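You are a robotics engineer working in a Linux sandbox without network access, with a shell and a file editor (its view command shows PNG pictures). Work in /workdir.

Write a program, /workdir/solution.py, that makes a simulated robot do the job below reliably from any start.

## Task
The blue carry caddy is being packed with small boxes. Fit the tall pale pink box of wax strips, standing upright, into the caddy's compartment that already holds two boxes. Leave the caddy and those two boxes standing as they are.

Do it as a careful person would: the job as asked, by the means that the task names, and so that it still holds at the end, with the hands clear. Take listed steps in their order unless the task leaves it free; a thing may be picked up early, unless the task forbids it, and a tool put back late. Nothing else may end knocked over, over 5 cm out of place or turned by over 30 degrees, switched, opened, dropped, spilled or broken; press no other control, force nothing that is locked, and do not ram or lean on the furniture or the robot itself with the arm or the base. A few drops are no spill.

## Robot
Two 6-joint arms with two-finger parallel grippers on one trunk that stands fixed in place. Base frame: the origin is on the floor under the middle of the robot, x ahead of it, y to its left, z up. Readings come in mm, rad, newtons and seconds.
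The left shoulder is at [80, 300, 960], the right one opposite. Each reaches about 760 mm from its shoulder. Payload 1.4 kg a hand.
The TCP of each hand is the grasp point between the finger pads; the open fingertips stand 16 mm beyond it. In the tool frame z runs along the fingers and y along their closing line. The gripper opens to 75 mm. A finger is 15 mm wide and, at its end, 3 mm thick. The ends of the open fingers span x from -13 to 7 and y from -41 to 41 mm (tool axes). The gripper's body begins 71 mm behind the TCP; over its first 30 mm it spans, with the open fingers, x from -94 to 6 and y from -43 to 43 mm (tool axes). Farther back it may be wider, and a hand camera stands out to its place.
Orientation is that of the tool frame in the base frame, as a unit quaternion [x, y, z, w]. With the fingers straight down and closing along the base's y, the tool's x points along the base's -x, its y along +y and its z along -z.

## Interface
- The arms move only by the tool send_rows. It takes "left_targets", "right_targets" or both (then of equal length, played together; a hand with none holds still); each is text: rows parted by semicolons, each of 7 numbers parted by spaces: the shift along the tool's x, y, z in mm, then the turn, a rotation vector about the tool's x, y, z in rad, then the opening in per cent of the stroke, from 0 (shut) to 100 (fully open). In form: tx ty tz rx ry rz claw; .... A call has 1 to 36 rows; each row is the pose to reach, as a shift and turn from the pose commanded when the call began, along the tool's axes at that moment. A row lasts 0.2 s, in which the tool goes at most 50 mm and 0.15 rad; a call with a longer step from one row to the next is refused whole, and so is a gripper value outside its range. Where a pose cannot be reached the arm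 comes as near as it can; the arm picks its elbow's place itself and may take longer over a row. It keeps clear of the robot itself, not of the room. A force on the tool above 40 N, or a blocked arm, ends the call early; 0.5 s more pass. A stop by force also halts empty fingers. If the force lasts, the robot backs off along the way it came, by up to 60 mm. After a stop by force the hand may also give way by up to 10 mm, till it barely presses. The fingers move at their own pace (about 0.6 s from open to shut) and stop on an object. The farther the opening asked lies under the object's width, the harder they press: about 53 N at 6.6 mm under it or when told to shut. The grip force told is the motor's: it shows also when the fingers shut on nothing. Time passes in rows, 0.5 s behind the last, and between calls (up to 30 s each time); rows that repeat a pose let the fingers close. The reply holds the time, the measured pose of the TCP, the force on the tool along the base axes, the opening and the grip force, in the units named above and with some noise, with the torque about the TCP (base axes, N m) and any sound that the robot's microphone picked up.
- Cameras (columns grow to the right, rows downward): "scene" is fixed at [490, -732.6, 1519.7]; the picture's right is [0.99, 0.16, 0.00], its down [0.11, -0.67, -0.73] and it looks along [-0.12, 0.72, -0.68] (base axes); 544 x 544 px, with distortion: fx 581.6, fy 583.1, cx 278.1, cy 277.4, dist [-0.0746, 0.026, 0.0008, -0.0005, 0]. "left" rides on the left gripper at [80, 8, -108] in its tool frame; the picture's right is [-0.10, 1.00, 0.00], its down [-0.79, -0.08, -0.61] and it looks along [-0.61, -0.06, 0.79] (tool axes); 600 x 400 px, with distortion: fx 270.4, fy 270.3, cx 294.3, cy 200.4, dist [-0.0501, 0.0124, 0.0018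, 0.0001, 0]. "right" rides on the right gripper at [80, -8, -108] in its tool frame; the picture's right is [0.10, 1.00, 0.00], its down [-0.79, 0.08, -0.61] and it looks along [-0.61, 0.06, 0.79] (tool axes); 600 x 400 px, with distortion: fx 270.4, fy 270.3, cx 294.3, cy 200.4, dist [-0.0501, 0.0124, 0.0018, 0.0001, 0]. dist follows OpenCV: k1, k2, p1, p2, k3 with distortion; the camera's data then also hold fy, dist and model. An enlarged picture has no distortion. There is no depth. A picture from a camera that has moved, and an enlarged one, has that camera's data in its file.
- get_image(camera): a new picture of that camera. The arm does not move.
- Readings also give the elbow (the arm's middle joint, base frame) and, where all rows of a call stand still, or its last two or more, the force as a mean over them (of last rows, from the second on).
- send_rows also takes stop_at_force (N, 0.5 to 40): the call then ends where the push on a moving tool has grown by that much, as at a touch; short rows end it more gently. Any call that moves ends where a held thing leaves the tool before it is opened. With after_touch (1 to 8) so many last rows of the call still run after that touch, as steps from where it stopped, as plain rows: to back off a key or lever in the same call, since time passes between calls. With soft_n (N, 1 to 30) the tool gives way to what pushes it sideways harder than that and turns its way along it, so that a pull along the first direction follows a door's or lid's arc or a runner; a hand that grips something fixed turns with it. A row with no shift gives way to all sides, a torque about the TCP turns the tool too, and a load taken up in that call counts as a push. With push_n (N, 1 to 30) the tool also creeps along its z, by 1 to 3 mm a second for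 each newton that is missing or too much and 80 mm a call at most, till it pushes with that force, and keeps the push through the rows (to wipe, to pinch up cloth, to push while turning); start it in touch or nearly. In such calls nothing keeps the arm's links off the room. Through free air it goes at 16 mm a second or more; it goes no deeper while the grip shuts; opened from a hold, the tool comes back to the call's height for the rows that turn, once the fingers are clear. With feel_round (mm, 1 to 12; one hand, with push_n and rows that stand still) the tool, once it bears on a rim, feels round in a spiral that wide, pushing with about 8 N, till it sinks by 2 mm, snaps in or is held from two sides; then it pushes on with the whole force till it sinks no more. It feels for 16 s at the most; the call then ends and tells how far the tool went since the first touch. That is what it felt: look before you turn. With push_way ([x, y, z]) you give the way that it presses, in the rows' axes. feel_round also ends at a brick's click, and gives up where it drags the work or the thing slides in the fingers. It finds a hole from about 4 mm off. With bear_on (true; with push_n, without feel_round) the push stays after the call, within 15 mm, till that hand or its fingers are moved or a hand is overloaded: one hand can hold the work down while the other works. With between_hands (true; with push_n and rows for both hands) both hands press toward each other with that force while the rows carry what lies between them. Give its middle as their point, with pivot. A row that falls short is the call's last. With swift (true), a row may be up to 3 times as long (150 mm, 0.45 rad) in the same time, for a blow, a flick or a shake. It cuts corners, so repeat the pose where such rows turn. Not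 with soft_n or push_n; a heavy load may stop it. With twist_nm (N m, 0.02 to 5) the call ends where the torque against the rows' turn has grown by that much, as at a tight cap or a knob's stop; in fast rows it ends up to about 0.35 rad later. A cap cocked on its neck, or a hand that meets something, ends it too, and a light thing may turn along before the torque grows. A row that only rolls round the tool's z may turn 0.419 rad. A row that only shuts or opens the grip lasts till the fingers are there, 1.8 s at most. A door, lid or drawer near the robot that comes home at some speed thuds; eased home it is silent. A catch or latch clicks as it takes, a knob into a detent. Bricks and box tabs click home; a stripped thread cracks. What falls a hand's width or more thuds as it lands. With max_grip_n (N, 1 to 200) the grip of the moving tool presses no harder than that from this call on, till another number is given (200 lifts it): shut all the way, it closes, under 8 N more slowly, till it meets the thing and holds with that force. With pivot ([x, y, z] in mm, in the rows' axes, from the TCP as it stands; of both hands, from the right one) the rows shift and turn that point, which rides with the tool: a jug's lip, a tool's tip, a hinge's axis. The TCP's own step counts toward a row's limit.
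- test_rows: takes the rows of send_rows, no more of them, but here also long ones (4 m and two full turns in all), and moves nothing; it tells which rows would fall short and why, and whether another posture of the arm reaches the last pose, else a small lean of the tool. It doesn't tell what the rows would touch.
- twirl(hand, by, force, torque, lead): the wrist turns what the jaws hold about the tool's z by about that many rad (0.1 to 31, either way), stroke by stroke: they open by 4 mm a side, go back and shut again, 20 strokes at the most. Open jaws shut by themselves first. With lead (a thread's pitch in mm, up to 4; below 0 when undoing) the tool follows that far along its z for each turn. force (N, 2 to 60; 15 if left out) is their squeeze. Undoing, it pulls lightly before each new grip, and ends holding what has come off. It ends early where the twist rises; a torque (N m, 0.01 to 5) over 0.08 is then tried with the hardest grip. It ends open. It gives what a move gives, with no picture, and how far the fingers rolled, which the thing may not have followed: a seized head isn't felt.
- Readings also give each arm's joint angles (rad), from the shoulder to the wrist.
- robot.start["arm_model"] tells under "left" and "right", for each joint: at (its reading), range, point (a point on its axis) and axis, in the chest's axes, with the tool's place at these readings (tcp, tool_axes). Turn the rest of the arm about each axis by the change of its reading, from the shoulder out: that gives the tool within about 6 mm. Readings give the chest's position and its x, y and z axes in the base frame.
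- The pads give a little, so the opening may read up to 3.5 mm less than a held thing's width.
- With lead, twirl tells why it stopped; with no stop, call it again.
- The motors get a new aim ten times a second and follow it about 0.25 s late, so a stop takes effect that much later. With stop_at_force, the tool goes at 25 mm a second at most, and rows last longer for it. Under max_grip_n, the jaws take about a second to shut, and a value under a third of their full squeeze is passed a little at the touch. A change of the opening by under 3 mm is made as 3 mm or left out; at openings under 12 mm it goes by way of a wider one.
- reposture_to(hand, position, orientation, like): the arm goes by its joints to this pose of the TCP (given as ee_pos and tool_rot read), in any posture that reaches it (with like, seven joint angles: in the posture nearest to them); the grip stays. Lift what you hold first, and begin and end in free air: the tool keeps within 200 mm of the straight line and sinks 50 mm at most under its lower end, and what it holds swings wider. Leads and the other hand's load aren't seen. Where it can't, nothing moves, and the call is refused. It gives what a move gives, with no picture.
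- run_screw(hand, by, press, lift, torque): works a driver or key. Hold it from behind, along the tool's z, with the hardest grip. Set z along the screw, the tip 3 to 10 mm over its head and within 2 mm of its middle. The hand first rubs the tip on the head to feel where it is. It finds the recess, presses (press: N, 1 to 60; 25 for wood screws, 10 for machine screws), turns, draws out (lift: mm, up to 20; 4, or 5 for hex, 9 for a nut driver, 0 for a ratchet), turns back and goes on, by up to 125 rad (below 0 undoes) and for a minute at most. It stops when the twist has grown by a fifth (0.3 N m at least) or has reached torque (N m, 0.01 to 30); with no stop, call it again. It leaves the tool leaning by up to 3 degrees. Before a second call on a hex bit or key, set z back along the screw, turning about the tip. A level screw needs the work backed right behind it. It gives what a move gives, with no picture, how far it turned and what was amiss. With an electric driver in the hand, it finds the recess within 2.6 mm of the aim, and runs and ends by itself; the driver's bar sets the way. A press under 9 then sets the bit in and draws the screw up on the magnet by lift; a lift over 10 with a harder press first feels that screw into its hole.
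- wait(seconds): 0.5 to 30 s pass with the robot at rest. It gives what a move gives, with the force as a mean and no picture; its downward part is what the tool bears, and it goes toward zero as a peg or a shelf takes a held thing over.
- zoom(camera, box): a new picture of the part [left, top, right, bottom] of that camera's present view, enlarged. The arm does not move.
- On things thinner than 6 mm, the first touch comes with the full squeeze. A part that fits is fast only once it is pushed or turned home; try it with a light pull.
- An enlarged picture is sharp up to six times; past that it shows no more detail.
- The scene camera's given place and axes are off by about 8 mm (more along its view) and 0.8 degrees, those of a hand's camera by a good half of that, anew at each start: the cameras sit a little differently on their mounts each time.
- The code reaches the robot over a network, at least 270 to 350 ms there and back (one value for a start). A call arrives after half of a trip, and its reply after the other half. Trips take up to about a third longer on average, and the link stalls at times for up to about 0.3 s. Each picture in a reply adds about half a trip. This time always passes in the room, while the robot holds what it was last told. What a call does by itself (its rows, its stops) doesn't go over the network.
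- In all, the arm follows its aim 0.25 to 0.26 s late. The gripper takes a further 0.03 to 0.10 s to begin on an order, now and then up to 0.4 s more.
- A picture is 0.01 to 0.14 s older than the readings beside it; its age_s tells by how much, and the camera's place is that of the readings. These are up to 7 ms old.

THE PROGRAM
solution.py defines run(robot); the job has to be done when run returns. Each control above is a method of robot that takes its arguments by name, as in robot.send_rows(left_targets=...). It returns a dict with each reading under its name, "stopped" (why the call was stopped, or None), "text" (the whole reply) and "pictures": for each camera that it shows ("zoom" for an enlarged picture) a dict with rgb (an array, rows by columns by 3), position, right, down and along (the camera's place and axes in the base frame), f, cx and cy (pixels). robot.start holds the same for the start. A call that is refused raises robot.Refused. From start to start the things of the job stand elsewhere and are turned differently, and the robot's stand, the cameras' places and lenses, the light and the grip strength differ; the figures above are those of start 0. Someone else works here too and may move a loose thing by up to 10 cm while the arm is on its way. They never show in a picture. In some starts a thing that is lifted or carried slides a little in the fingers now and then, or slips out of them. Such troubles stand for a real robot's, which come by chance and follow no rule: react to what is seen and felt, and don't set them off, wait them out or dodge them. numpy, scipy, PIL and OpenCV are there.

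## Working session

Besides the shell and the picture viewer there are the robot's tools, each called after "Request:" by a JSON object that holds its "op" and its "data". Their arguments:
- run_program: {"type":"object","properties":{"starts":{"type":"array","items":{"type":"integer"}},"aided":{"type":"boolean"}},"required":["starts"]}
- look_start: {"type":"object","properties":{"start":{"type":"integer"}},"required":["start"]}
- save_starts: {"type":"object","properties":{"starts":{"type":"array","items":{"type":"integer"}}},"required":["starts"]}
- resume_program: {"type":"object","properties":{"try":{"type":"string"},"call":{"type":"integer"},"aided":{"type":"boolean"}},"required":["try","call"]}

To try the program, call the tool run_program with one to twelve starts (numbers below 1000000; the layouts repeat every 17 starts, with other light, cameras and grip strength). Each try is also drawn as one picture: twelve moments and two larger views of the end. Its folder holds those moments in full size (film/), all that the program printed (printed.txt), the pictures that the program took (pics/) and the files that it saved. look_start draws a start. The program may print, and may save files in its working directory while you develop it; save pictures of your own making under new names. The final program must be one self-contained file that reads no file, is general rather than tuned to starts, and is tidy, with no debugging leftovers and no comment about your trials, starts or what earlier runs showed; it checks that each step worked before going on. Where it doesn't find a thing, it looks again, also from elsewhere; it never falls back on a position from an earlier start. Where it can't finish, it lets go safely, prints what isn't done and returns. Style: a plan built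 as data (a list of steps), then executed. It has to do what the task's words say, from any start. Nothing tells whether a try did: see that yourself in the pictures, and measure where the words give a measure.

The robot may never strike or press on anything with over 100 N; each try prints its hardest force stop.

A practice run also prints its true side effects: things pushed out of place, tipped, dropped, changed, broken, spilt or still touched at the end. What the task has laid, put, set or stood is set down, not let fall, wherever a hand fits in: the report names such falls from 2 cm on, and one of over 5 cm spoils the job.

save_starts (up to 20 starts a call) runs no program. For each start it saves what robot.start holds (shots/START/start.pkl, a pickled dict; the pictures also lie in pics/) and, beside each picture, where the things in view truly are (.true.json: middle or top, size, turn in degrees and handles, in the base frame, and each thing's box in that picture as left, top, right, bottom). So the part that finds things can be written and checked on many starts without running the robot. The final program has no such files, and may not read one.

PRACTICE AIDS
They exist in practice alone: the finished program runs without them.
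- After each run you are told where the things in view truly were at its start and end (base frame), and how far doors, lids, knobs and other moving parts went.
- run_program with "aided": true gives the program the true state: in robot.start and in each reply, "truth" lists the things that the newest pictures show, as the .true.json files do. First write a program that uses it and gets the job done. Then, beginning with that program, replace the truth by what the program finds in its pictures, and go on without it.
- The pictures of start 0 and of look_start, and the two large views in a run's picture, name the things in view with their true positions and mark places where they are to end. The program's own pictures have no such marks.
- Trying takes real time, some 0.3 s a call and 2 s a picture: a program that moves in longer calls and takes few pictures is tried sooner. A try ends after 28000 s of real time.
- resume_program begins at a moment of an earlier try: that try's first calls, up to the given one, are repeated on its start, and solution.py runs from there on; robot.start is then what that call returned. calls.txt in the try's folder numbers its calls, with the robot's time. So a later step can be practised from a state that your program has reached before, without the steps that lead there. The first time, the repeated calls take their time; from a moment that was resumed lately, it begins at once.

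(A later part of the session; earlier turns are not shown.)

Request:
{"op": "run_program", "data": {"starts": [114,115,116,117,118,119,120,121,122]}}

```text
start 114: the program ran to its end; ended at 101 s after 55 calls; force stops 0; side effects: none; picture: runs/023_start114/film.png
truly, at the start (base frame, mm): wax strips box middle [406.0, 157.0, 917.0], turned -44.0 degrees; caddy top [555.0, -70.0, 854.0], turned -90.0 degrees; tumble dryer start button middle [362.0, -265.0, 760.0], slid to -0.0 (shut 0.0, open 2.0); washing machine start button middle [382.0, 375.0, 760.0], slid to -0.0 (shut 0.0, open 2.0); tumble dryer water tank middle [436.0, 178.0, 768.0], slid to 0.0 (shut 0.0, open 200.0); tumble dryer power button middle [362.0, -160.0, 760.0], slid to -0.0 (shut 0.0, open 2.0); cotton buds box middle [555.0, -180.0, 896.0], turned -90.0 degrees; washing machine power button middle [382.0, 480.0, 760.0], slid to -0.0 (shut 0.0, open 2.0); spray bottle middle [570.0, 500.0, 985.0], turned -90.0 degrees; contact lenses box middle [667.0, 210.0, 875.0], turned -90.0 degrees; cotton buds box middle [555.0, 40.0, 896.0], turned -90.0 degrees; carry caddy middle [614.0, -70.0, 955.0], turned -90.0 degrees; tumble dryer program dial middle [354.0, -5.0, 776.0], turned to 0.0 degrees (shut 0.0, open 315.0); spray bottle trigger middle [570.0, 537.0, 1075.0], turned to -0.0 degrees (shut 0.0, open 20.0); washing machine program dial middle [374.0, 635.0, 776.0], turned to 0.0 degrees (shut 0.0, open 315.0)
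truly, at the end (base frame, mm): wax strips box middle [559.0, -71.0, 921.0], turned -29.0 degrees; caddy top [555.0, -70.0, 854.0], turned -90.0 degrees; spray bottle trigger middle [570.0, 537.0, 1075.0], turned to -0.0 degrees (shut 0.0, open 20.0); cotton buds box middle [555.0, -180.0, 896.0], turned -90.0 degrees; tumble dryer power button middle [362.0, -160.0, 760.0], slid to -0.0 (shut 0.0, open 2.0); washing machine start button middle [382.0, 375.0, 760.0], slid to -0.0 (shut 0.0, open 2.0); spray bottle middle [570.0, 500.0, 985.0], turned -90.0 degrees; washing machine power button middle [382.0, 480.0, 760.0], slid to -0.0 (shut 0.0, open 2.0); tumble dryer program dial middle [354.0, -5.0, 776.0], turned to 0.0 degrees (shut 0.0, open 315.0); carry caddy middle [614.0, -70.0, 955.0], turned -90.0 degrees; tumble dryer water tank middle [436.0, 178.0, 768.0], slid to 0.0 (shut 0.0, open 200.0); washing machine program dial middle [374.0, 635.0, 776.0], turned to 0.0 degrees (shut 0.0, open 315.0); cotton buds box middle [556.0, 40.0, 896.0], turned -90.0 degrees
truly, parts that move: tumble dryer start button slides from 0 (shut) to 2 (open) mm: -0 at the start, -0 to -0 on the way, -0 at the end; washing machine start button slides from 0 (shut) to 2 (open) mm: -0 at the start, -0 to -0 on the way, -0 at the end; tumble dryer water tank slides from 0 (shut) to 200 (open) mm: 0 at the start, 0 to 0 on the way, 0 at the end; tumble dryer power button slides from 0 (shut) to 2 (open) mm: -0 at the start, -0 to -0 on the way, -0 at the end; washing machine power button slides from 0 (shut) to 2 (open) mm: -0 at the start, -0 to -0 on the way, -0 at the end; tumble dryer program dial turns from 0 (shut) to 315 (open) degrees: 0 at the start, 0 to 0 on the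 way, 0 at the end; spray bottle trigger turns from 0 (shut) to 20 (open) degrees: -0 at the start, -0 to -0 on the way, -0 at the end; washing machine program dial turns from 0 (shut) to 315 (open) degrees: 0 at the start, 0 to 0 on the way, 0 at the end
Done: the box of wax strips stands between the two boxes in the caddy.

start 115: the program ran to its end; ended at 91 s after 51 calls; force stops 0; side effects: none; picture: runs/023_start115/film.png
truly, at the start (base frame, mm): wax strips box middle [548.0, 89.0, 917.0], turned 27.0 degrees; caddy top [541.0, -230.0, 854.0], turned -90.0 degrees; tumble dryer start button middle [312.0, -315.0, 760.0], slid to -0.0 (shut 0.0, open 2.0); washing machine start button middle [332.0, 325.0, 760.0], slid to -0.0 (shut 0.0, open 2.0); tumble dryer power button middle [312.0, -210.0, 760.0], slid to -0.0 (shut 0.0, open 2.0); washing machine power button middle [332.0, 430.0, 760.0], slid to -0.0 (shut 0.0, open 2.0); spray bottle middle [520.0, 450.0, 985.0], turned -90.0 degrees; tumble dryer water tank middle [386.0, 128.0, 768.0], slid to 0.0 (shut 0.0, open 200.0); cotton buds box middle [541.0, -340.0, 896.0], turned -90.0 degrees; tumble dryer program dial middle [304.0, -55.0, 776.0], turned to 0.0 degrees (shut 0.0, open 315.0); cotton buds box middle [541.0, -120.0, 896.0], turned -90.0 degrees; carry caddy middle [600.0, -230.0, 955.0], turned -90.0 degrees; washing machine program dial middle [324.0, 585.0, 776.0], turned to 0.0 degrees (shut 0.0, open 315.0); contact lenses box middle [653.0, 50.0, 875.0], turned -90.0 degrees
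truly, at the end (base frame, mm): wax strips box middle [547.0, -226.0, 921.0], turned 31.0 degrees; caddy top [542.0, -230.0, 854.0], turned -90.0 degrees; spray bottle trigger middle [520.0, 487.0, 1075.0], turned to -0.0 degrees (shut 0.0, open 20.0); spray bottle middle [520.0, 450.0, 985.0], turned -90.0 degrees; washing machine start button middle [332.0, 325.0, 760.0], slid to -0.0 (shut 0.0, open 2.0); tumble dryer power button middle [312.0, -210.0, 760.0], slid to -0.0 (shut 0.0, open 2.0); washing machine power button middle [332.0, 430.0, 760.0], slid to -0.0 (shut 0.0, open 2.0); tumble dryer start button middle [312.0, -315.0, 760.0], slid to -0.0 (shut 0.0, open 2.0); cotton buds box middle [542.0, -340.0, 896.0], turned -90.0 degrees; cotton buds box middle [542.0, -120.0, 896.0], turned -90.0 degrees; tumble dryer program dial middle [304.0, -55.0, 776.0], turned to 0.0 degrees (shut 0.0, open 315.0); carry caddy middle [600.0, -230.0, 955.0], turned -90.0 degrees; washing machine program dial middle [324.0, 585.0, 776.0], turned to 0.0 degrees (shut 0.0, open 315.0); tumble dryer water tank middle [386.0, 128.0, 768.0], slid to 0.0 (shut 0.0, open 200.0)
truly, parts that move: tumble dryer start button slides from 0 (shut) to 2 (open) mm: -0 at the start, -0 to -0 on the way, -0 at the end; washing machine start button slides from 0 (shut) to 2 (open) mm: -0 at the start, -0 to -0 on the way, -0 at the end; tumble dryer power button slides from 0 (shut) to 2 (open) mm: -0 at the start, -0 to -0 on the way, -0 at the end; washing machine power button slides from 0 (shut) to 2 (open) mm: -0 at the start, -0 to -0 on the way, -0 at the end; tumble dryer water tank slides from 0 (shut) to 200 (open) mm: 0 at the start, 0 to 0 on the way, 0 at the end; tumble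 dryer program dial turns from 0 (shut) to 315 (open) degrees: 0 at the start, 0 to 0 on the way, 0 at the end; washing machine program dial turns from 0 (shut) to 315 (open) degrees: 0 at the start, 0 to 0 on the way, 0 at the end; spray bottle trigger turns from 0 (shut) to 20 (open) degrees: -0 at the start, -0 to -0 on the way, -0 at the end
Done: the box of wax strips stands between the two boxes in the caddy.

start 116: the program ran to its end; ended at 98 s after 52 calls; force stops 0; side effects: none; picture: runs/023_start116/film.png
truly, at the start (base frame, mm): wax strips box middle [415.0, 255.0, 917.0], turned 148.0 degrees; caddy top [414.0, -70.0, 854.0], turned -90.0 degrees; washing machine start button middle [332.0, 375.0, 760.0], slid to -0.0 (shut 0.0, open 2.0); washing machine power button middle [332.0, 480.0, 760.0], slid to -0.0 (shut 0.0, open 2.0); spray bottle middle [520.0, 500.0, 985.0], turned -90.0 degrees; tumble dryer start button middle [312.0, -265.0, 760.0], slid to -0.0 (shut 0.0, open 2.0); cotton buds box middle [414.0, -180.0, 896.0], turned -90.0 degrees; contact lenses box middle [526.0, 210.0, 875.0], turned -90.0 degrees; tumble dryer water tank middle [386.0, 178.0, 768.0], slid to 0.0 (shut 0.0, open 200.0); spray bottle trigger middle [520.0, 537.0, 1075.0], turned to -0.0 degrees (shut 0.0, open 20.0); tumble dryer power button middle [312.0, -160.0, 760.0], slid to -0.0 (shut 0.0, open 2.0); carry caddy middle [473.0, -70.0, 955.0], turned -90.0 degrees; cotton buds box middle [414.0, 40.0, 896.0], turned -90.0 degrees; squeegee middle [600.0, 750.0, 862.0], turned -90.0 degrees; tumble dryer program dial middle [304.0, -5.0, 776.0], turned to 0.0 degrees (shut 0.0, open 315.0)
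truly, at the end (base frame, mm): wax strips box middle [421.0, -73.0, 921.0], turned 160.0 degrees; cotton buds box middle [415.0, -180.0, 896.0], turned -90.0 degrees; spray bottle trigger middle [520.0, 537.0, 1075.0], turned to -0.0 degrees (shut 0.0, open 20.0); carry caddy middle [473.0, -70.0, 955.0], turned -90.0 degrees; spray bottle middle [520.0, 500.0, 985.0], turned -90.0 degrees; tumble dryer power button middle [312.0, -160.0, 760.0], slid to -0.0 (shut 0.0, open 2.0); washing machine start button middle [332.0, 375.0, 760.0], slid to -0.0 (shut 0.0, open 2.0); washing machine power button middle [332.0, 480.0, 760.0], slid to -0.0 (shut 0.0, open 2.0); cotton buds box middle [415.0, 40.0, 896.0], turned -90.0 degrees; contact lenses box middle [526.0, 210.0, 875.0], turned -90.0 degrees; tumble dryer program dial middle [304.0, -5.0, 776.0], turned to 0.0 degrees (shut 0.0, open 315.0); tumble dryer water tank middle [386.0, 178.0, 768.0], slid to 0.0 (shut 0.0, open 200.0); washing machine program dial middle [324.0, 635.0, 776.0], turned to 0.0 degrees (shut 0.0, open 315.0)
truly, parts that move: washing machine start button slides from 0 (shut) to 2 (open) mm: -0 at the start, -0 to -0 on the way, -0 at the end; washing machine power button slides from 0 (shut) to 2 (open) mm: -0 at the start, -0 to -0 on the way, -0 at the end; tumble dryer start button slides from 0 (shut) to 2 (open) mm: -0 at the start, -0 to -0 on the way, -0 at the end; tumble dryer water tank slides from 0 (shut) to 200 (open) mm: 0 at the start, 0 to 0 on the way, 0 at the end; spray bottle trigger turns from 0 (shut) to 20 (open) degrees: -0 at the start, -0 to -0 on the way, -0 at the end; tumble dryer power button slides from 0 (shut) to 2 (open) mm: -0 at the start, -0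 to -0 on the way, -0 at the end; tumble dryer program dial turns from 0 (shut) to 315 (open) degrees: 0 at the start, 0 to 0 on the way, 0 at the end; washing machine program dial turns from 0 (shut) to 315 (open) degrees: 0 at the start, 0 to 0 on the way, 0 at the end
Done: the box of wax strips stands between the two boxes in the caddy.

start 117: the program ran to its end; ended at 94 s after 51 calls; force stops 0; side effects: none; picture: runs/023_start117/film.png
truly, at the start (base frame, mm): wax strips box middle [444.0, 120.0, 917.0], turned 23.0 degrees; caddy top [571.0, -120.0, 854.0], turned -90.0 degrees; spray bottle middle [470.0, 450.0, 985.0], turned -90.0 degrees; cotton buds box middle [571.0, -230.0, 896.0], turned -90.0 degrees; tumble dryer water tank middle [336.0, 128.0, 768.0], slid to 0.0 (shut 0.0, open 200.0); carry caddy middle [630.0, -120.0, 955.0], turned -90.0 degrees; tumble dryer program dial middle [254.0, -55.0, 776.0], turned to 0.0 degrees (shut 0.0, open 315.0); contact lenses box middle [683.0, 160.0, 875.0], turned -90.0 degrees; washing machine program dial middle [274.0, 585.0, 776.0], turned to 0.0 degrees (shut 0.0, open 315.0); cotton buds box middle [571.0, -10.0, 896.0], turned -90.0 degrees; squeegee middle [550.0, 700.0, 862.0], turned -90.0 degrees
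truly, at the end (base frame, mm): wax strips box middle [580.0, -120.0, 921.0], turned 0.0 degrees; caddy top [572.0, -120.0, 854.0], turned -90.0 degrees; spray bottle trigger middle [470.0, 487.0, 1075.0], turned to -0.0 degrees (shut 0.0, open 20.0); spray bottle middle [470.0, 450.0, 985.0], turned -90.0 degrees; washing machine power button middle [282.0, 430.0, 760.0], slid to -0.0 (shut 0.0, open 2.0); tumble dryer power button middle [262.0, -210.0, 760.0], slid to -0.0 (shut 0.0, open 2.0); tumble dryer start button middle [262.0, -315.0, 760.0], slid to -0.0 (shut 0.0, open 2.0); cotton buds box middle [572.0, -230.0, 896.0], turned -90.0 degrees; tumble dryer program dial middle [254.0, -55.0, 776.0], turned to 0.0 degrees (shut 0.0, open 315.0); washing machine program dial middle [274.0, 585.0, 776.0], turned to 0.0 degrees (shut 0.0, open 315.0); tumble dryer water tank middle [336.0, 128.0, 768.0], slid to 0.0 (shut 0.0, open 200.0); carry caddy middle [630.0, -120.0, 955.0], turned -90.0 degrees; cotton buds box middle [572.0, -10.0, 896.0], turned -90.0 degrees
truly, parts that move: tumble dryer water tank slides from 0 (shut) to 200 (open) mm: 0 at the start, 0 to 0 on the way, 0 at the end; tumble dryer program dial turns from 0 (shut) to 315 (open) degrees: 0 at the start, 0 to 0 on the way, 0 at the end; washing machine program dial turns from 0 (shut) to 315 (open) degrees: 0 at the start, 0 to 0 on the way, 0 at the end; tumble dryer start button slides from 0 (shut) to 2 (open) mm: -0 at the start, -0 to -0 on the way, -0 at the end; tumble dryer power button slides from 0 (shut) to 2 (open) mm: -0 at the start, -0 to -0 on the way, -0 at the end; spray bottle trigger turns from 0 (shut) to 20 (open) degrees: -0 at the start, -0 to -0 on the way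, -0 at the end; washing machine power button slides from 0 (shut) to 2 (open) mm: -0 at the start, -0 to -0 on the way, -0 at the end; washing machine start button slides from 0 (shut) to 2 (open) mm: -0 at the start, -0 to -0 on the way, -0 at the end
Done: the box of wax strips stands between the two boxes in the caddy.

start 118: the program ran to its end; ended at 98 s after 55 calls; force stops 0; side effects: none; picture: runs/023_start118/film.png
truly, at the start (base frame, mm): wax strips box middle [453.0, 171.0, 917.0], turned 159.0 degrees; caddy top [413.0, -120.0, 854.0], turned -90.0 degrees; spray bottle middle [470.0, 450.0, 985.0], turned -90.0 degrees; cotton buds box middle [413.0, -230.0, 896.0], turned -90.0 degrees; contact lenses box middle [525.0, 160.0, 875.0], turned -90.0 degrees; tumble dryer water tank middle [336.0, 128.0, 768.0], slid to 0.0 (shut 0.0, open 200.0); carry caddy middle [472.0, -120.0, 955.0], turned -90.0 degrees; cotton buds box middle [413.0, -10.0, 896.0], turned -90.0 degrees
truly, at the end (base frame, mm): wax strips box middle [420.0, -126.0, 921.0], turned 160.0 degrees; caddy top [414.0, -120.0, 854.0], turned -90.0 degrees; spray bottle trigger middle [470.0, 487.0, 1075.0], turned to -0.0 degrees (shut 0.0, open 20.0); cotton buds box middle [414.0, -230.0, 896.0], turned -90.0 degrees; spray bottle middle [470.0, 450.0, 985.0], turned -90.0 degrees; carry caddy middle [472.0, -120.0, 955.0], turned -90.0 degrees; cotton buds box middle [414.0, -10.0, 896.0], turned -90.0 degrees; washing machine power button middle [282.0, 430.0, 760.0], slid to -0.0 (shut 0.0, open 2.0); tumble dryer program dial middle [254.0, -55.0, 776.0], turned to 0.0 degrees (shut 0.0, open 315.0); washing machine program dial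 middle [274.0, 585.0, 776.0], turned to 0.0 degrees (shut 0.0, open 315.0); contact lenses box middle [525.0, 160.0, 875.0], turned -90.0 degrees; tumble dryer water tank middle [336.0, 128.0, 768.0], slid to 0.0 (shut 0.0, open 200.0)
truly, parts that move: tumble dryer water tank slides from 0 (shut) to 200 (open) mm: 0 at the start, 0 to 0 on the way, 0 at the end; tumble dryer start button slides from 0 (shut) to 2 (open) mm: -0 at the start, -0 to -0 on the way, -0 at the end; tumble dryer power button slides from 0 (shut) to 2 (open) mm: -0 at the start, -0 to -0 on the way, -0 at the end; tumble dryer program dial turns from 0 (shut) to 315 (open) degrees: 0 at the start, 0 to 0 on the way, 0 at the end; spray bottle trigger turns from 0 (shut) to 20 (open) degrees: -0 at the start, -0 to -0 on the way, -0 at the end; washing machine power button slides from 0 (shut) to 2 (open) mm: -0 at the start, -0 to -0 on the way, -0 at the end; washing machine program dial turns from 0 (shut) to 315 (open) degrees: 0 at the start, 0 to 0 on the way, 0 at the end
Done: the box of wax strips stands between the two boxes in the caddy.

start 119: the program ran to its end; ended at 93 s after 51 calls; force stops 0; side effects: none; picture: runs/023_start119/film.png
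truly, at the start (base frame, mm): wax strips box middle [411.0, 9.0, 917.0], turned 164.0 degrees; tumble dryer start button middle [312.0, -315.0, 760.0], slid to -0.0 (shut 0.0, open 2.0); washing machine start button middle [332.0, 325.0, 760.0], slid to -0.0 (shut 0.0, open 2.0); tumble dryer power button middle [312.0, -210.0, 760.0], slid to -0.0 (shut 0.0, open 2.0); washing machine power button middle [332.0, 430.0, 760.0], slid to -0.0 (shut 0.0, open 2.0); spray bottle middle [520.0, 450.0, 985.0], turned -90.0 degrees; tumble dryer water tank middle [386.0, 128.0, 768.0], slid to 0.0 (shut 0.0, open 200.0); cotton buds box middle [541.0, -311.0, 896.0], turned -90.0 degrees; tumble dryer program dial middle [304.0, -55.0, 776.0], turned to 0.0 degrees (shut 0.0, open 315.0); spray bottle trigger middle [520.0, 487.0, 1075.0], turned to -0.0 degrees (shut 0.0, open 20.0); carry caddy middle [600.0, -201.0, 955.0], turned -90.0 degrees; washing machine program dial middle [324.0, 585.0, 776.0], turned to 0.0 degrees (shut 0.0, open 315.0); cotton buds box middle [541.0, -91.0, 896.0], turned -90.0 degrees; contact lenses box middle [653.0, 79.0, 875.0], turned -90.0 degrees
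truly, at the end (base frame, mm): wax strips box middle [546.0, -196.0, 921.0], turned 178.0 degrees; spray bottle trigger middle [520.0, 487.0, 1075.0], turned to -0.0 degrees (shut 0.0, open 20.0); spray bottle middle [520.0, 450.0, 985.0], turned -90.0 degrees; washing machine start button middle [332.0, 325.0, 760.0], slid to -0.0 (shut 0.0, open 2.0); washing machine power button middle [332.0, 430.0, 760.0], slid to -0.0 (shut 0.0, open 2.0); tumble dryer power button middle [312.0, -210.0, 760.0], slid to -0.0 (shut 0.0, open 2.0); cotton buds box middle [542.0, -311.0, 896.0], turned -90.0 degrees; tumble dryer start button middle [312.0, -315.0, 760.0], slid to -0.0 (shut 0.0, open 2.0); cotton buds box middle [542.0, -91.0, 896.0], turned -90.0 degrees; tumble dryer program dial middle [304.0, -55.0, 776.0], turned to 0.0 degrees (shut 0.0, open 315.0); carry caddy middle [600.0, -201.0, 955.0], turned -90.0 degrees; washing machine program dial middle [324.0, 585.0, 776.0], turned to 0.0 degrees (shut 0.0, open 315.0); tumble dryer water tank middle [386.0, 128.0, 768.0], slid to 0.0 (shut 0.0, open 200.0)
truly, parts that move: tumble dryer start button slides from 0 (shut) to 2 (open) mm: -0 at the start, -0 to -0 on the way, -0 at the end; washing machine start button slides from 0 (shut) to 2 (open) mm: -0 at the start, -0 to -0 on the way, -0 at the end; tumble dryer power button slides from 0 (shut) to 2 (open) mm: -0 at the start, -0 to -0 on the way, -0 at the end; washing machine power button slides from 0 (shut) to 2 (open) mm: -0 at the start, -0 to -0 on the way, -0 at the end; tumble dryer water tank slides from 0 (shut) to 200 (open) mm: 0 at the start, 0 to 0 on the way, 0 at the end; tumble dryer program dial turns from 0 (shut) to 315 (open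) degrees: 0 at the start, 0 to 0 on the way, 0 at the end; spray bottle trigger turns from 0 (shut) to 20 (open) degrees: -0 at the start, -0 to -0 on the way, -0 at the end; washing machine program dial turns from 0 (shut) to 315 (open) degrees: 0 at the start, 0 to 0 on the way, 0 at the end
Done: the box of wax strips stands between the two boxes in the caddy.

start 120: the program ran to its end; ended at 86 s after 48 calls; force stops 0; side effects: none; picture: runs/023_start120/film.png
truly, at the start (base frame, mm): wax strips box middle [418.0, 120.0, 917.0], turned 69.0 degrees; caddy top [534.0, -120.0, 854.0], turned -90.0 degrees; tumble dryer start button middle [262.0, -315.0, 760.0], slid to -0.0 (shut 0.0, open 2.0); tumble dryer power button middle [262.0, -210.0, 760.0], slid to -0.0 (shut 0.0, open 2.0); spray bottle middle [470.0, 450.0, 985.0], turned -90.0 degrees; cotton buds box middle [534.0, -230.0, 896.0], turned -90.0 degrees; tumble dryer program dial middle [254.0, -55.0, 776.0], turned to 0.0 degrees (shut 0.0, open 315.0); contact lenses box middle [646.0, 160.0, 875.0], turned -90.0 degrees; cotton buds box middle [534.0, -10.0, 896.0], turned -90.0 degrees; carry caddy middle [593.0, -120.0, 955.0], turned -90.0 degrees; squeegee middle [550.0, 700.0, 862.0], turned -90.0 degrees
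truly, at the end (base frame, mm): wax strips box middle [545.0, -117.0, 921.0], turned 20.0 degrees; caddy top [535.0, -120.0, 854.0], turned -90.0 degrees; spray bottle trigger middle [470.0, 487.0, 1075.0], turned to -0.0 degrees (shut 0.0, open 20.0); spray bottle middle [470.0, 450.0, 985.0], turned -90.0 degrees; cotton buds box middle [535.0, -230.0, 896.0], turned -90.0 degrees; washing machine power button middle [282.0, 430.0, 760.0], slid to -0.0 (shut 0.0, open 2.0); washing machine start button middle [282.0, 325.0, 760.0], slid to -0.0 (shut 0.0, open 2.0); tumble dryer power button middle [262.0, -210.0, 760.0], slid to -0.0 (shut 0.0, open 2.0); tumble dryer start button middle [262.0, -315.0, 760.0], slid to -0.0 (shut 0.0, open 2.0); tumble dryer program dial middle [254.0, -55.0, 776.0], turned to 0.0 degrees (shut 0.0, open 315.0); washing machine program dial middle [274.0, 585.0, 776.0], turned to 0.0 degrees (shut 0.0, open 315.0); carry caddy middle [593.0, -120.0, 955.0], turned -90.0 degrees; cotton buds box middle [535.0, -10.0, 896.0], turned -90.0 degrees; tumble dryer water tank middle [336.0, 128.0, 768.0], slid to 0.0 (shut 0.0, open 200.0)
truly, parts that move: tumble dryer start button slides from 0 (shut) to 2 (open) mm: -0 at the start, -0 to -0 on the way, -0 at the end; tumble dryer power button slides from 0 (shut) to 2 (open) mm: -0 at the start, -0 to -0 on the way, -0 at the end; tumble dryer program dial turns from 0 (shut) to 315 (open) degrees: 0 at the start, 0 to 0 on the way, 0 at the end; tumble dryer water tank slides from 0 (shut) to 200 (open) mm: 0 at the start, 0 to 0 on the way, 0 at the end; spray bottle trigger turns from 0 (shut) to 20 (open) degrees: -0 at the start, -0 to -0 on the way, -0 at the end; washing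 machine power button slides from 0 (shut) to 2 (open) mm: -0 at the start, -0 to -0 on the way, -0 at the end; washing machine program dial turns from 0 (shut) to 315 (open) degrees: 0 at the start, 0 to 0 on the way, 0 at the end; washing machine start button slides from 0 (shut) to 2 (open) mm: -0 at the start, -0 to -0 on the way, -0 at the end
Done: the box of wax strips stands between the two boxes in the caddy.

start 121: the program ran to its end; ended at 88 s after 49 calls; force stops 0; side effects: none; picture: runs/023_start121/film.png
truly, at the start (base frame, mm): wax strips box middle [411.0, 75.0, 917.0], turned 26.0 degrees; caddy top [503.0, -170.0, 854.0], turned -90.0 degrees; washing machine start button middle [382.0, 275.0, 760.0], slid to -0.0 (shut 0.0, open 2.0); tumble dryer power button middle [362.0, -260.0, 760.0], slid to -0.0 (shut 0.0, open 2.0); tumble dryer start button middle [362.0, -365.0, 760.0], slid to -0.0 (shut 0.0, open 2.0); washing machine power button middle [382.0, 380.0, 760.0], slid to -0.0 (shut 0.0, open 2.0); cotton buds box middle [503.0, -280.0, 896.0], turned -90.0 degrees; spray bottle middle [570.0, 400.0, 985.0], turned -90.0 degrees; tumble dryer program dial middle [354.0, -105.0, 776.0], turned to 0.0 degrees (shut 0.0, open 315.0); tumble dryer water tank middle [436.0, 78.0, 768.0], slid to 0.0 (shut 0.0, open 200.0); washing machine program dial middle [374.0, 535.0, 776.0], turned to 0.0 degrees (shut 0.0, open 315.0); carry caddy middle [562.0, -170.0, 955.0], turned -90.0 degrees; contact lenses box middle [615.0, 110.0, 875.0], turned -90.0 degrees; cotton buds box middle [503.0, -60.0, 896.0], turned -90.0 degrees; washing machine soap drawer middle [465.0, 716.0, 770.0], slid to 0.0 (shut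 0.0, open 200.0); squeegee middle [650.0, 650.0, 862.0], turned -90.0 degrees
truly, at the end (base frame, mm): wax strips box middle [513.0, -171.0, 921.0], turned -1.0 degrees; caddy top [504.0, -170.0, 854.0], turned -90.0 degrees; spray bottle trigger middle [570.0, 437.0, 1075.0], turned to -0.0 degrees (shut 0.0, open 20.0); cotton buds box middle [504.0, -280.0, 896.0], turned -90.0 degrees; spray bottle middle [570.0, 400.0, 985.0], turned -90.0 degrees; washing machine power button middle [382.0, 380.0, 760.0], slid to -0.0 (shut 0.0, open 2.0); tumble dryer power button middle [362.0, -260.0, 760.0], slid to -0.0 (shut 0.0, open 2.0); carry caddy middle [562.0, -170.0, 955.0], turned -90.0 degrees; cotton buds box middle [504.0, -60.0, 896.0], turned -90.0 degrees; tumble dryer program dial middle [354.0, -105.0, 776.0], turned to 0.0 degrees (shut 0.0, open 315.0); washing machine start button middle [382.0, 275.0, 760.0], slid to -0.0 (shut 0.0, open 2.0); washing machine program dial middle [374.0, 535.0, 776.0], turned to 0.0 degrees (shut 0.0, open 315.0); tumble dryer start button middle [362.0, -365.0, 760.0], slid to -0.0 (shut 0.0, open 2.0)
truly, parts that move: washing machine start button slides from 0 (shut) to 2 (open) mm: -0 at the start, -0 to -0 on the way, -0 at the end; tumble dryer power button slides from 0 (shut) to 2 (open) mm: -0 at the start, -0 to -0 on the way, -0 at the end; tumble dryer start button slides from 0 (shut) to 2 (open) mm: -0 at the start, -0 to -0 on the way, -0 at the end; washing machine power button slides from 0 (shut) to 2 (open) mm: -0 at the start, -0 to -0 on the way, -0 at the end; tumble dryer program dial turns from 0 (shut) to 315 (open) degrees: 0 at the start, 0 to 0 on the way, 0 at the end; tumble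 dryer water tank slides from 0 (shut) to 200 (open) mm: 0 at the start, 0 to 0 on the way, 0 at the end; washing machine program dial turns from 0 (shut) to 315 (open) degrees: 0 at the start, 0 to 0 on the way, 0 at the end; washing machine soap drawer slides from 0 (shut) to 200 (open) mm: 0 at the start, 0 to 0 on the way, 0 at the end
Done: the box of wax strips stands between the two boxes in the caddy.

start 122: the program ran to its end; ended at 163 s after 87 calls; force stops 0; side effects: none; picture: runs/023_start122/film.png
truly, at the start (base frame, mm): wax strips box middle [368.0, 223.0, 917.0], turned -19.0 degrees; caddy top [574.0, -120.0, 854.0], turned -90.0 degrees; spray bottle middle [470.0, 450.0, 985.0], turned -90.0 degrees; cotton buds box middle [574.0, -230.0, 896.0], turned -90.0 degrees; tumble dryer water tank middle [336.0, 128.0, 768.0], slid to 0.0 (shut 0.0, open 200.0); carry caddy middle [633.0, -120.0, 955.0], turned -90.0 degrees; tumble dryer program dial middle [254.0, -55.0, 776.0], turned to 0.0 degrees (shut 0.0, open 315.0); contact lenses box middle [686.0, 160.0, 875.0], turned -90.0 degrees; cotton buds box middle [574.0, -10.0, 896.0], turned -90.0 degrees; squeegee middle [550.0, 700.0, 862.0], turned -90.0 degrees
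truly, at the end (base frame, mm): wax strips box middle [574.0, -115.0, 921.0], turned 0.0 degrees; caddy top [575.0, -120.0, 854.0], turned -90.0 degrees; spray bottle trigger middle [470.0, 487.0, 1075.0], turned to -0.0 degrees (shut 0.0, open 20.0); spray bottle middle [470.0, 450.0, 985.0], turned -90.0 degrees; tumble dryer power button middle [262.0, -210.0, 760.0], slid to -0.0 (shut 0.0, open 2.0); washing machine power button middle [282.0, 430.0, 760.0], slid to -0.0 (shut 0.0, open 2.0); tumble dryer start button middle [262.0, -315.0, 760.0], slid to -0.0 (shut 0.0, open 2.0); cotton buds box middle [575.0, -230.0, 896.0], turned -90.0 degrees; tumble dryer program dial middle [254.0, -55.0, 776.0], turned to 0.0 degrees (shut 0.0, open 315.0); washing machine program dial middle [274.0, 585.0, 776.0], turned to 0.0 degrees (shut 0.0, open 315.0); carry caddy middle [633.0, -120.0, 955.0], turned -90.0 degrees; cotton buds box middle [575.0, -10.0, 896.0], turned -90.0 degrees; tumble dryer water tank middle [336.0, 128.0, 768.0], slid to 0.0 (shut 0.0, open 200.0)
truly, parts that move: tumble dryer water tank slides from 0 (shut) to 200 (open) mm: 0 at the start, 0 to 0 on the way, 0 at the end; tumble dryer program dial turns from 0 (shut) to 315 (open) degrees: 0 at the start, 0 to 0 on the way, 0 at the end; tumble dryer start button slides from 0 (shut) to 2 (open) mm: -0 at the start, -0 to -0 on the way, -0 at the end; tumble dryer power button slides from 0 (shut) to 2 (open) mm: -0 at the start, -0 to -0 on the way, -0 at the end; spray bottle trigger turns from 0 (shut) to 20 (open) degrees: -0 at the start, -0 to -0 on the way, -0 at the end; washing machine power button slides from 0 (shut) to 2 (open) mm: -0 at the start, -0 to -0 on the way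, -0 at the end; washing machine program dial turns from 0 (shut) to 315 (open) degrees: 0 at the start, 0 to 0 on the way, 0 at the end
Done: the box of wax strips stands between the two boxes in the caddy.
```

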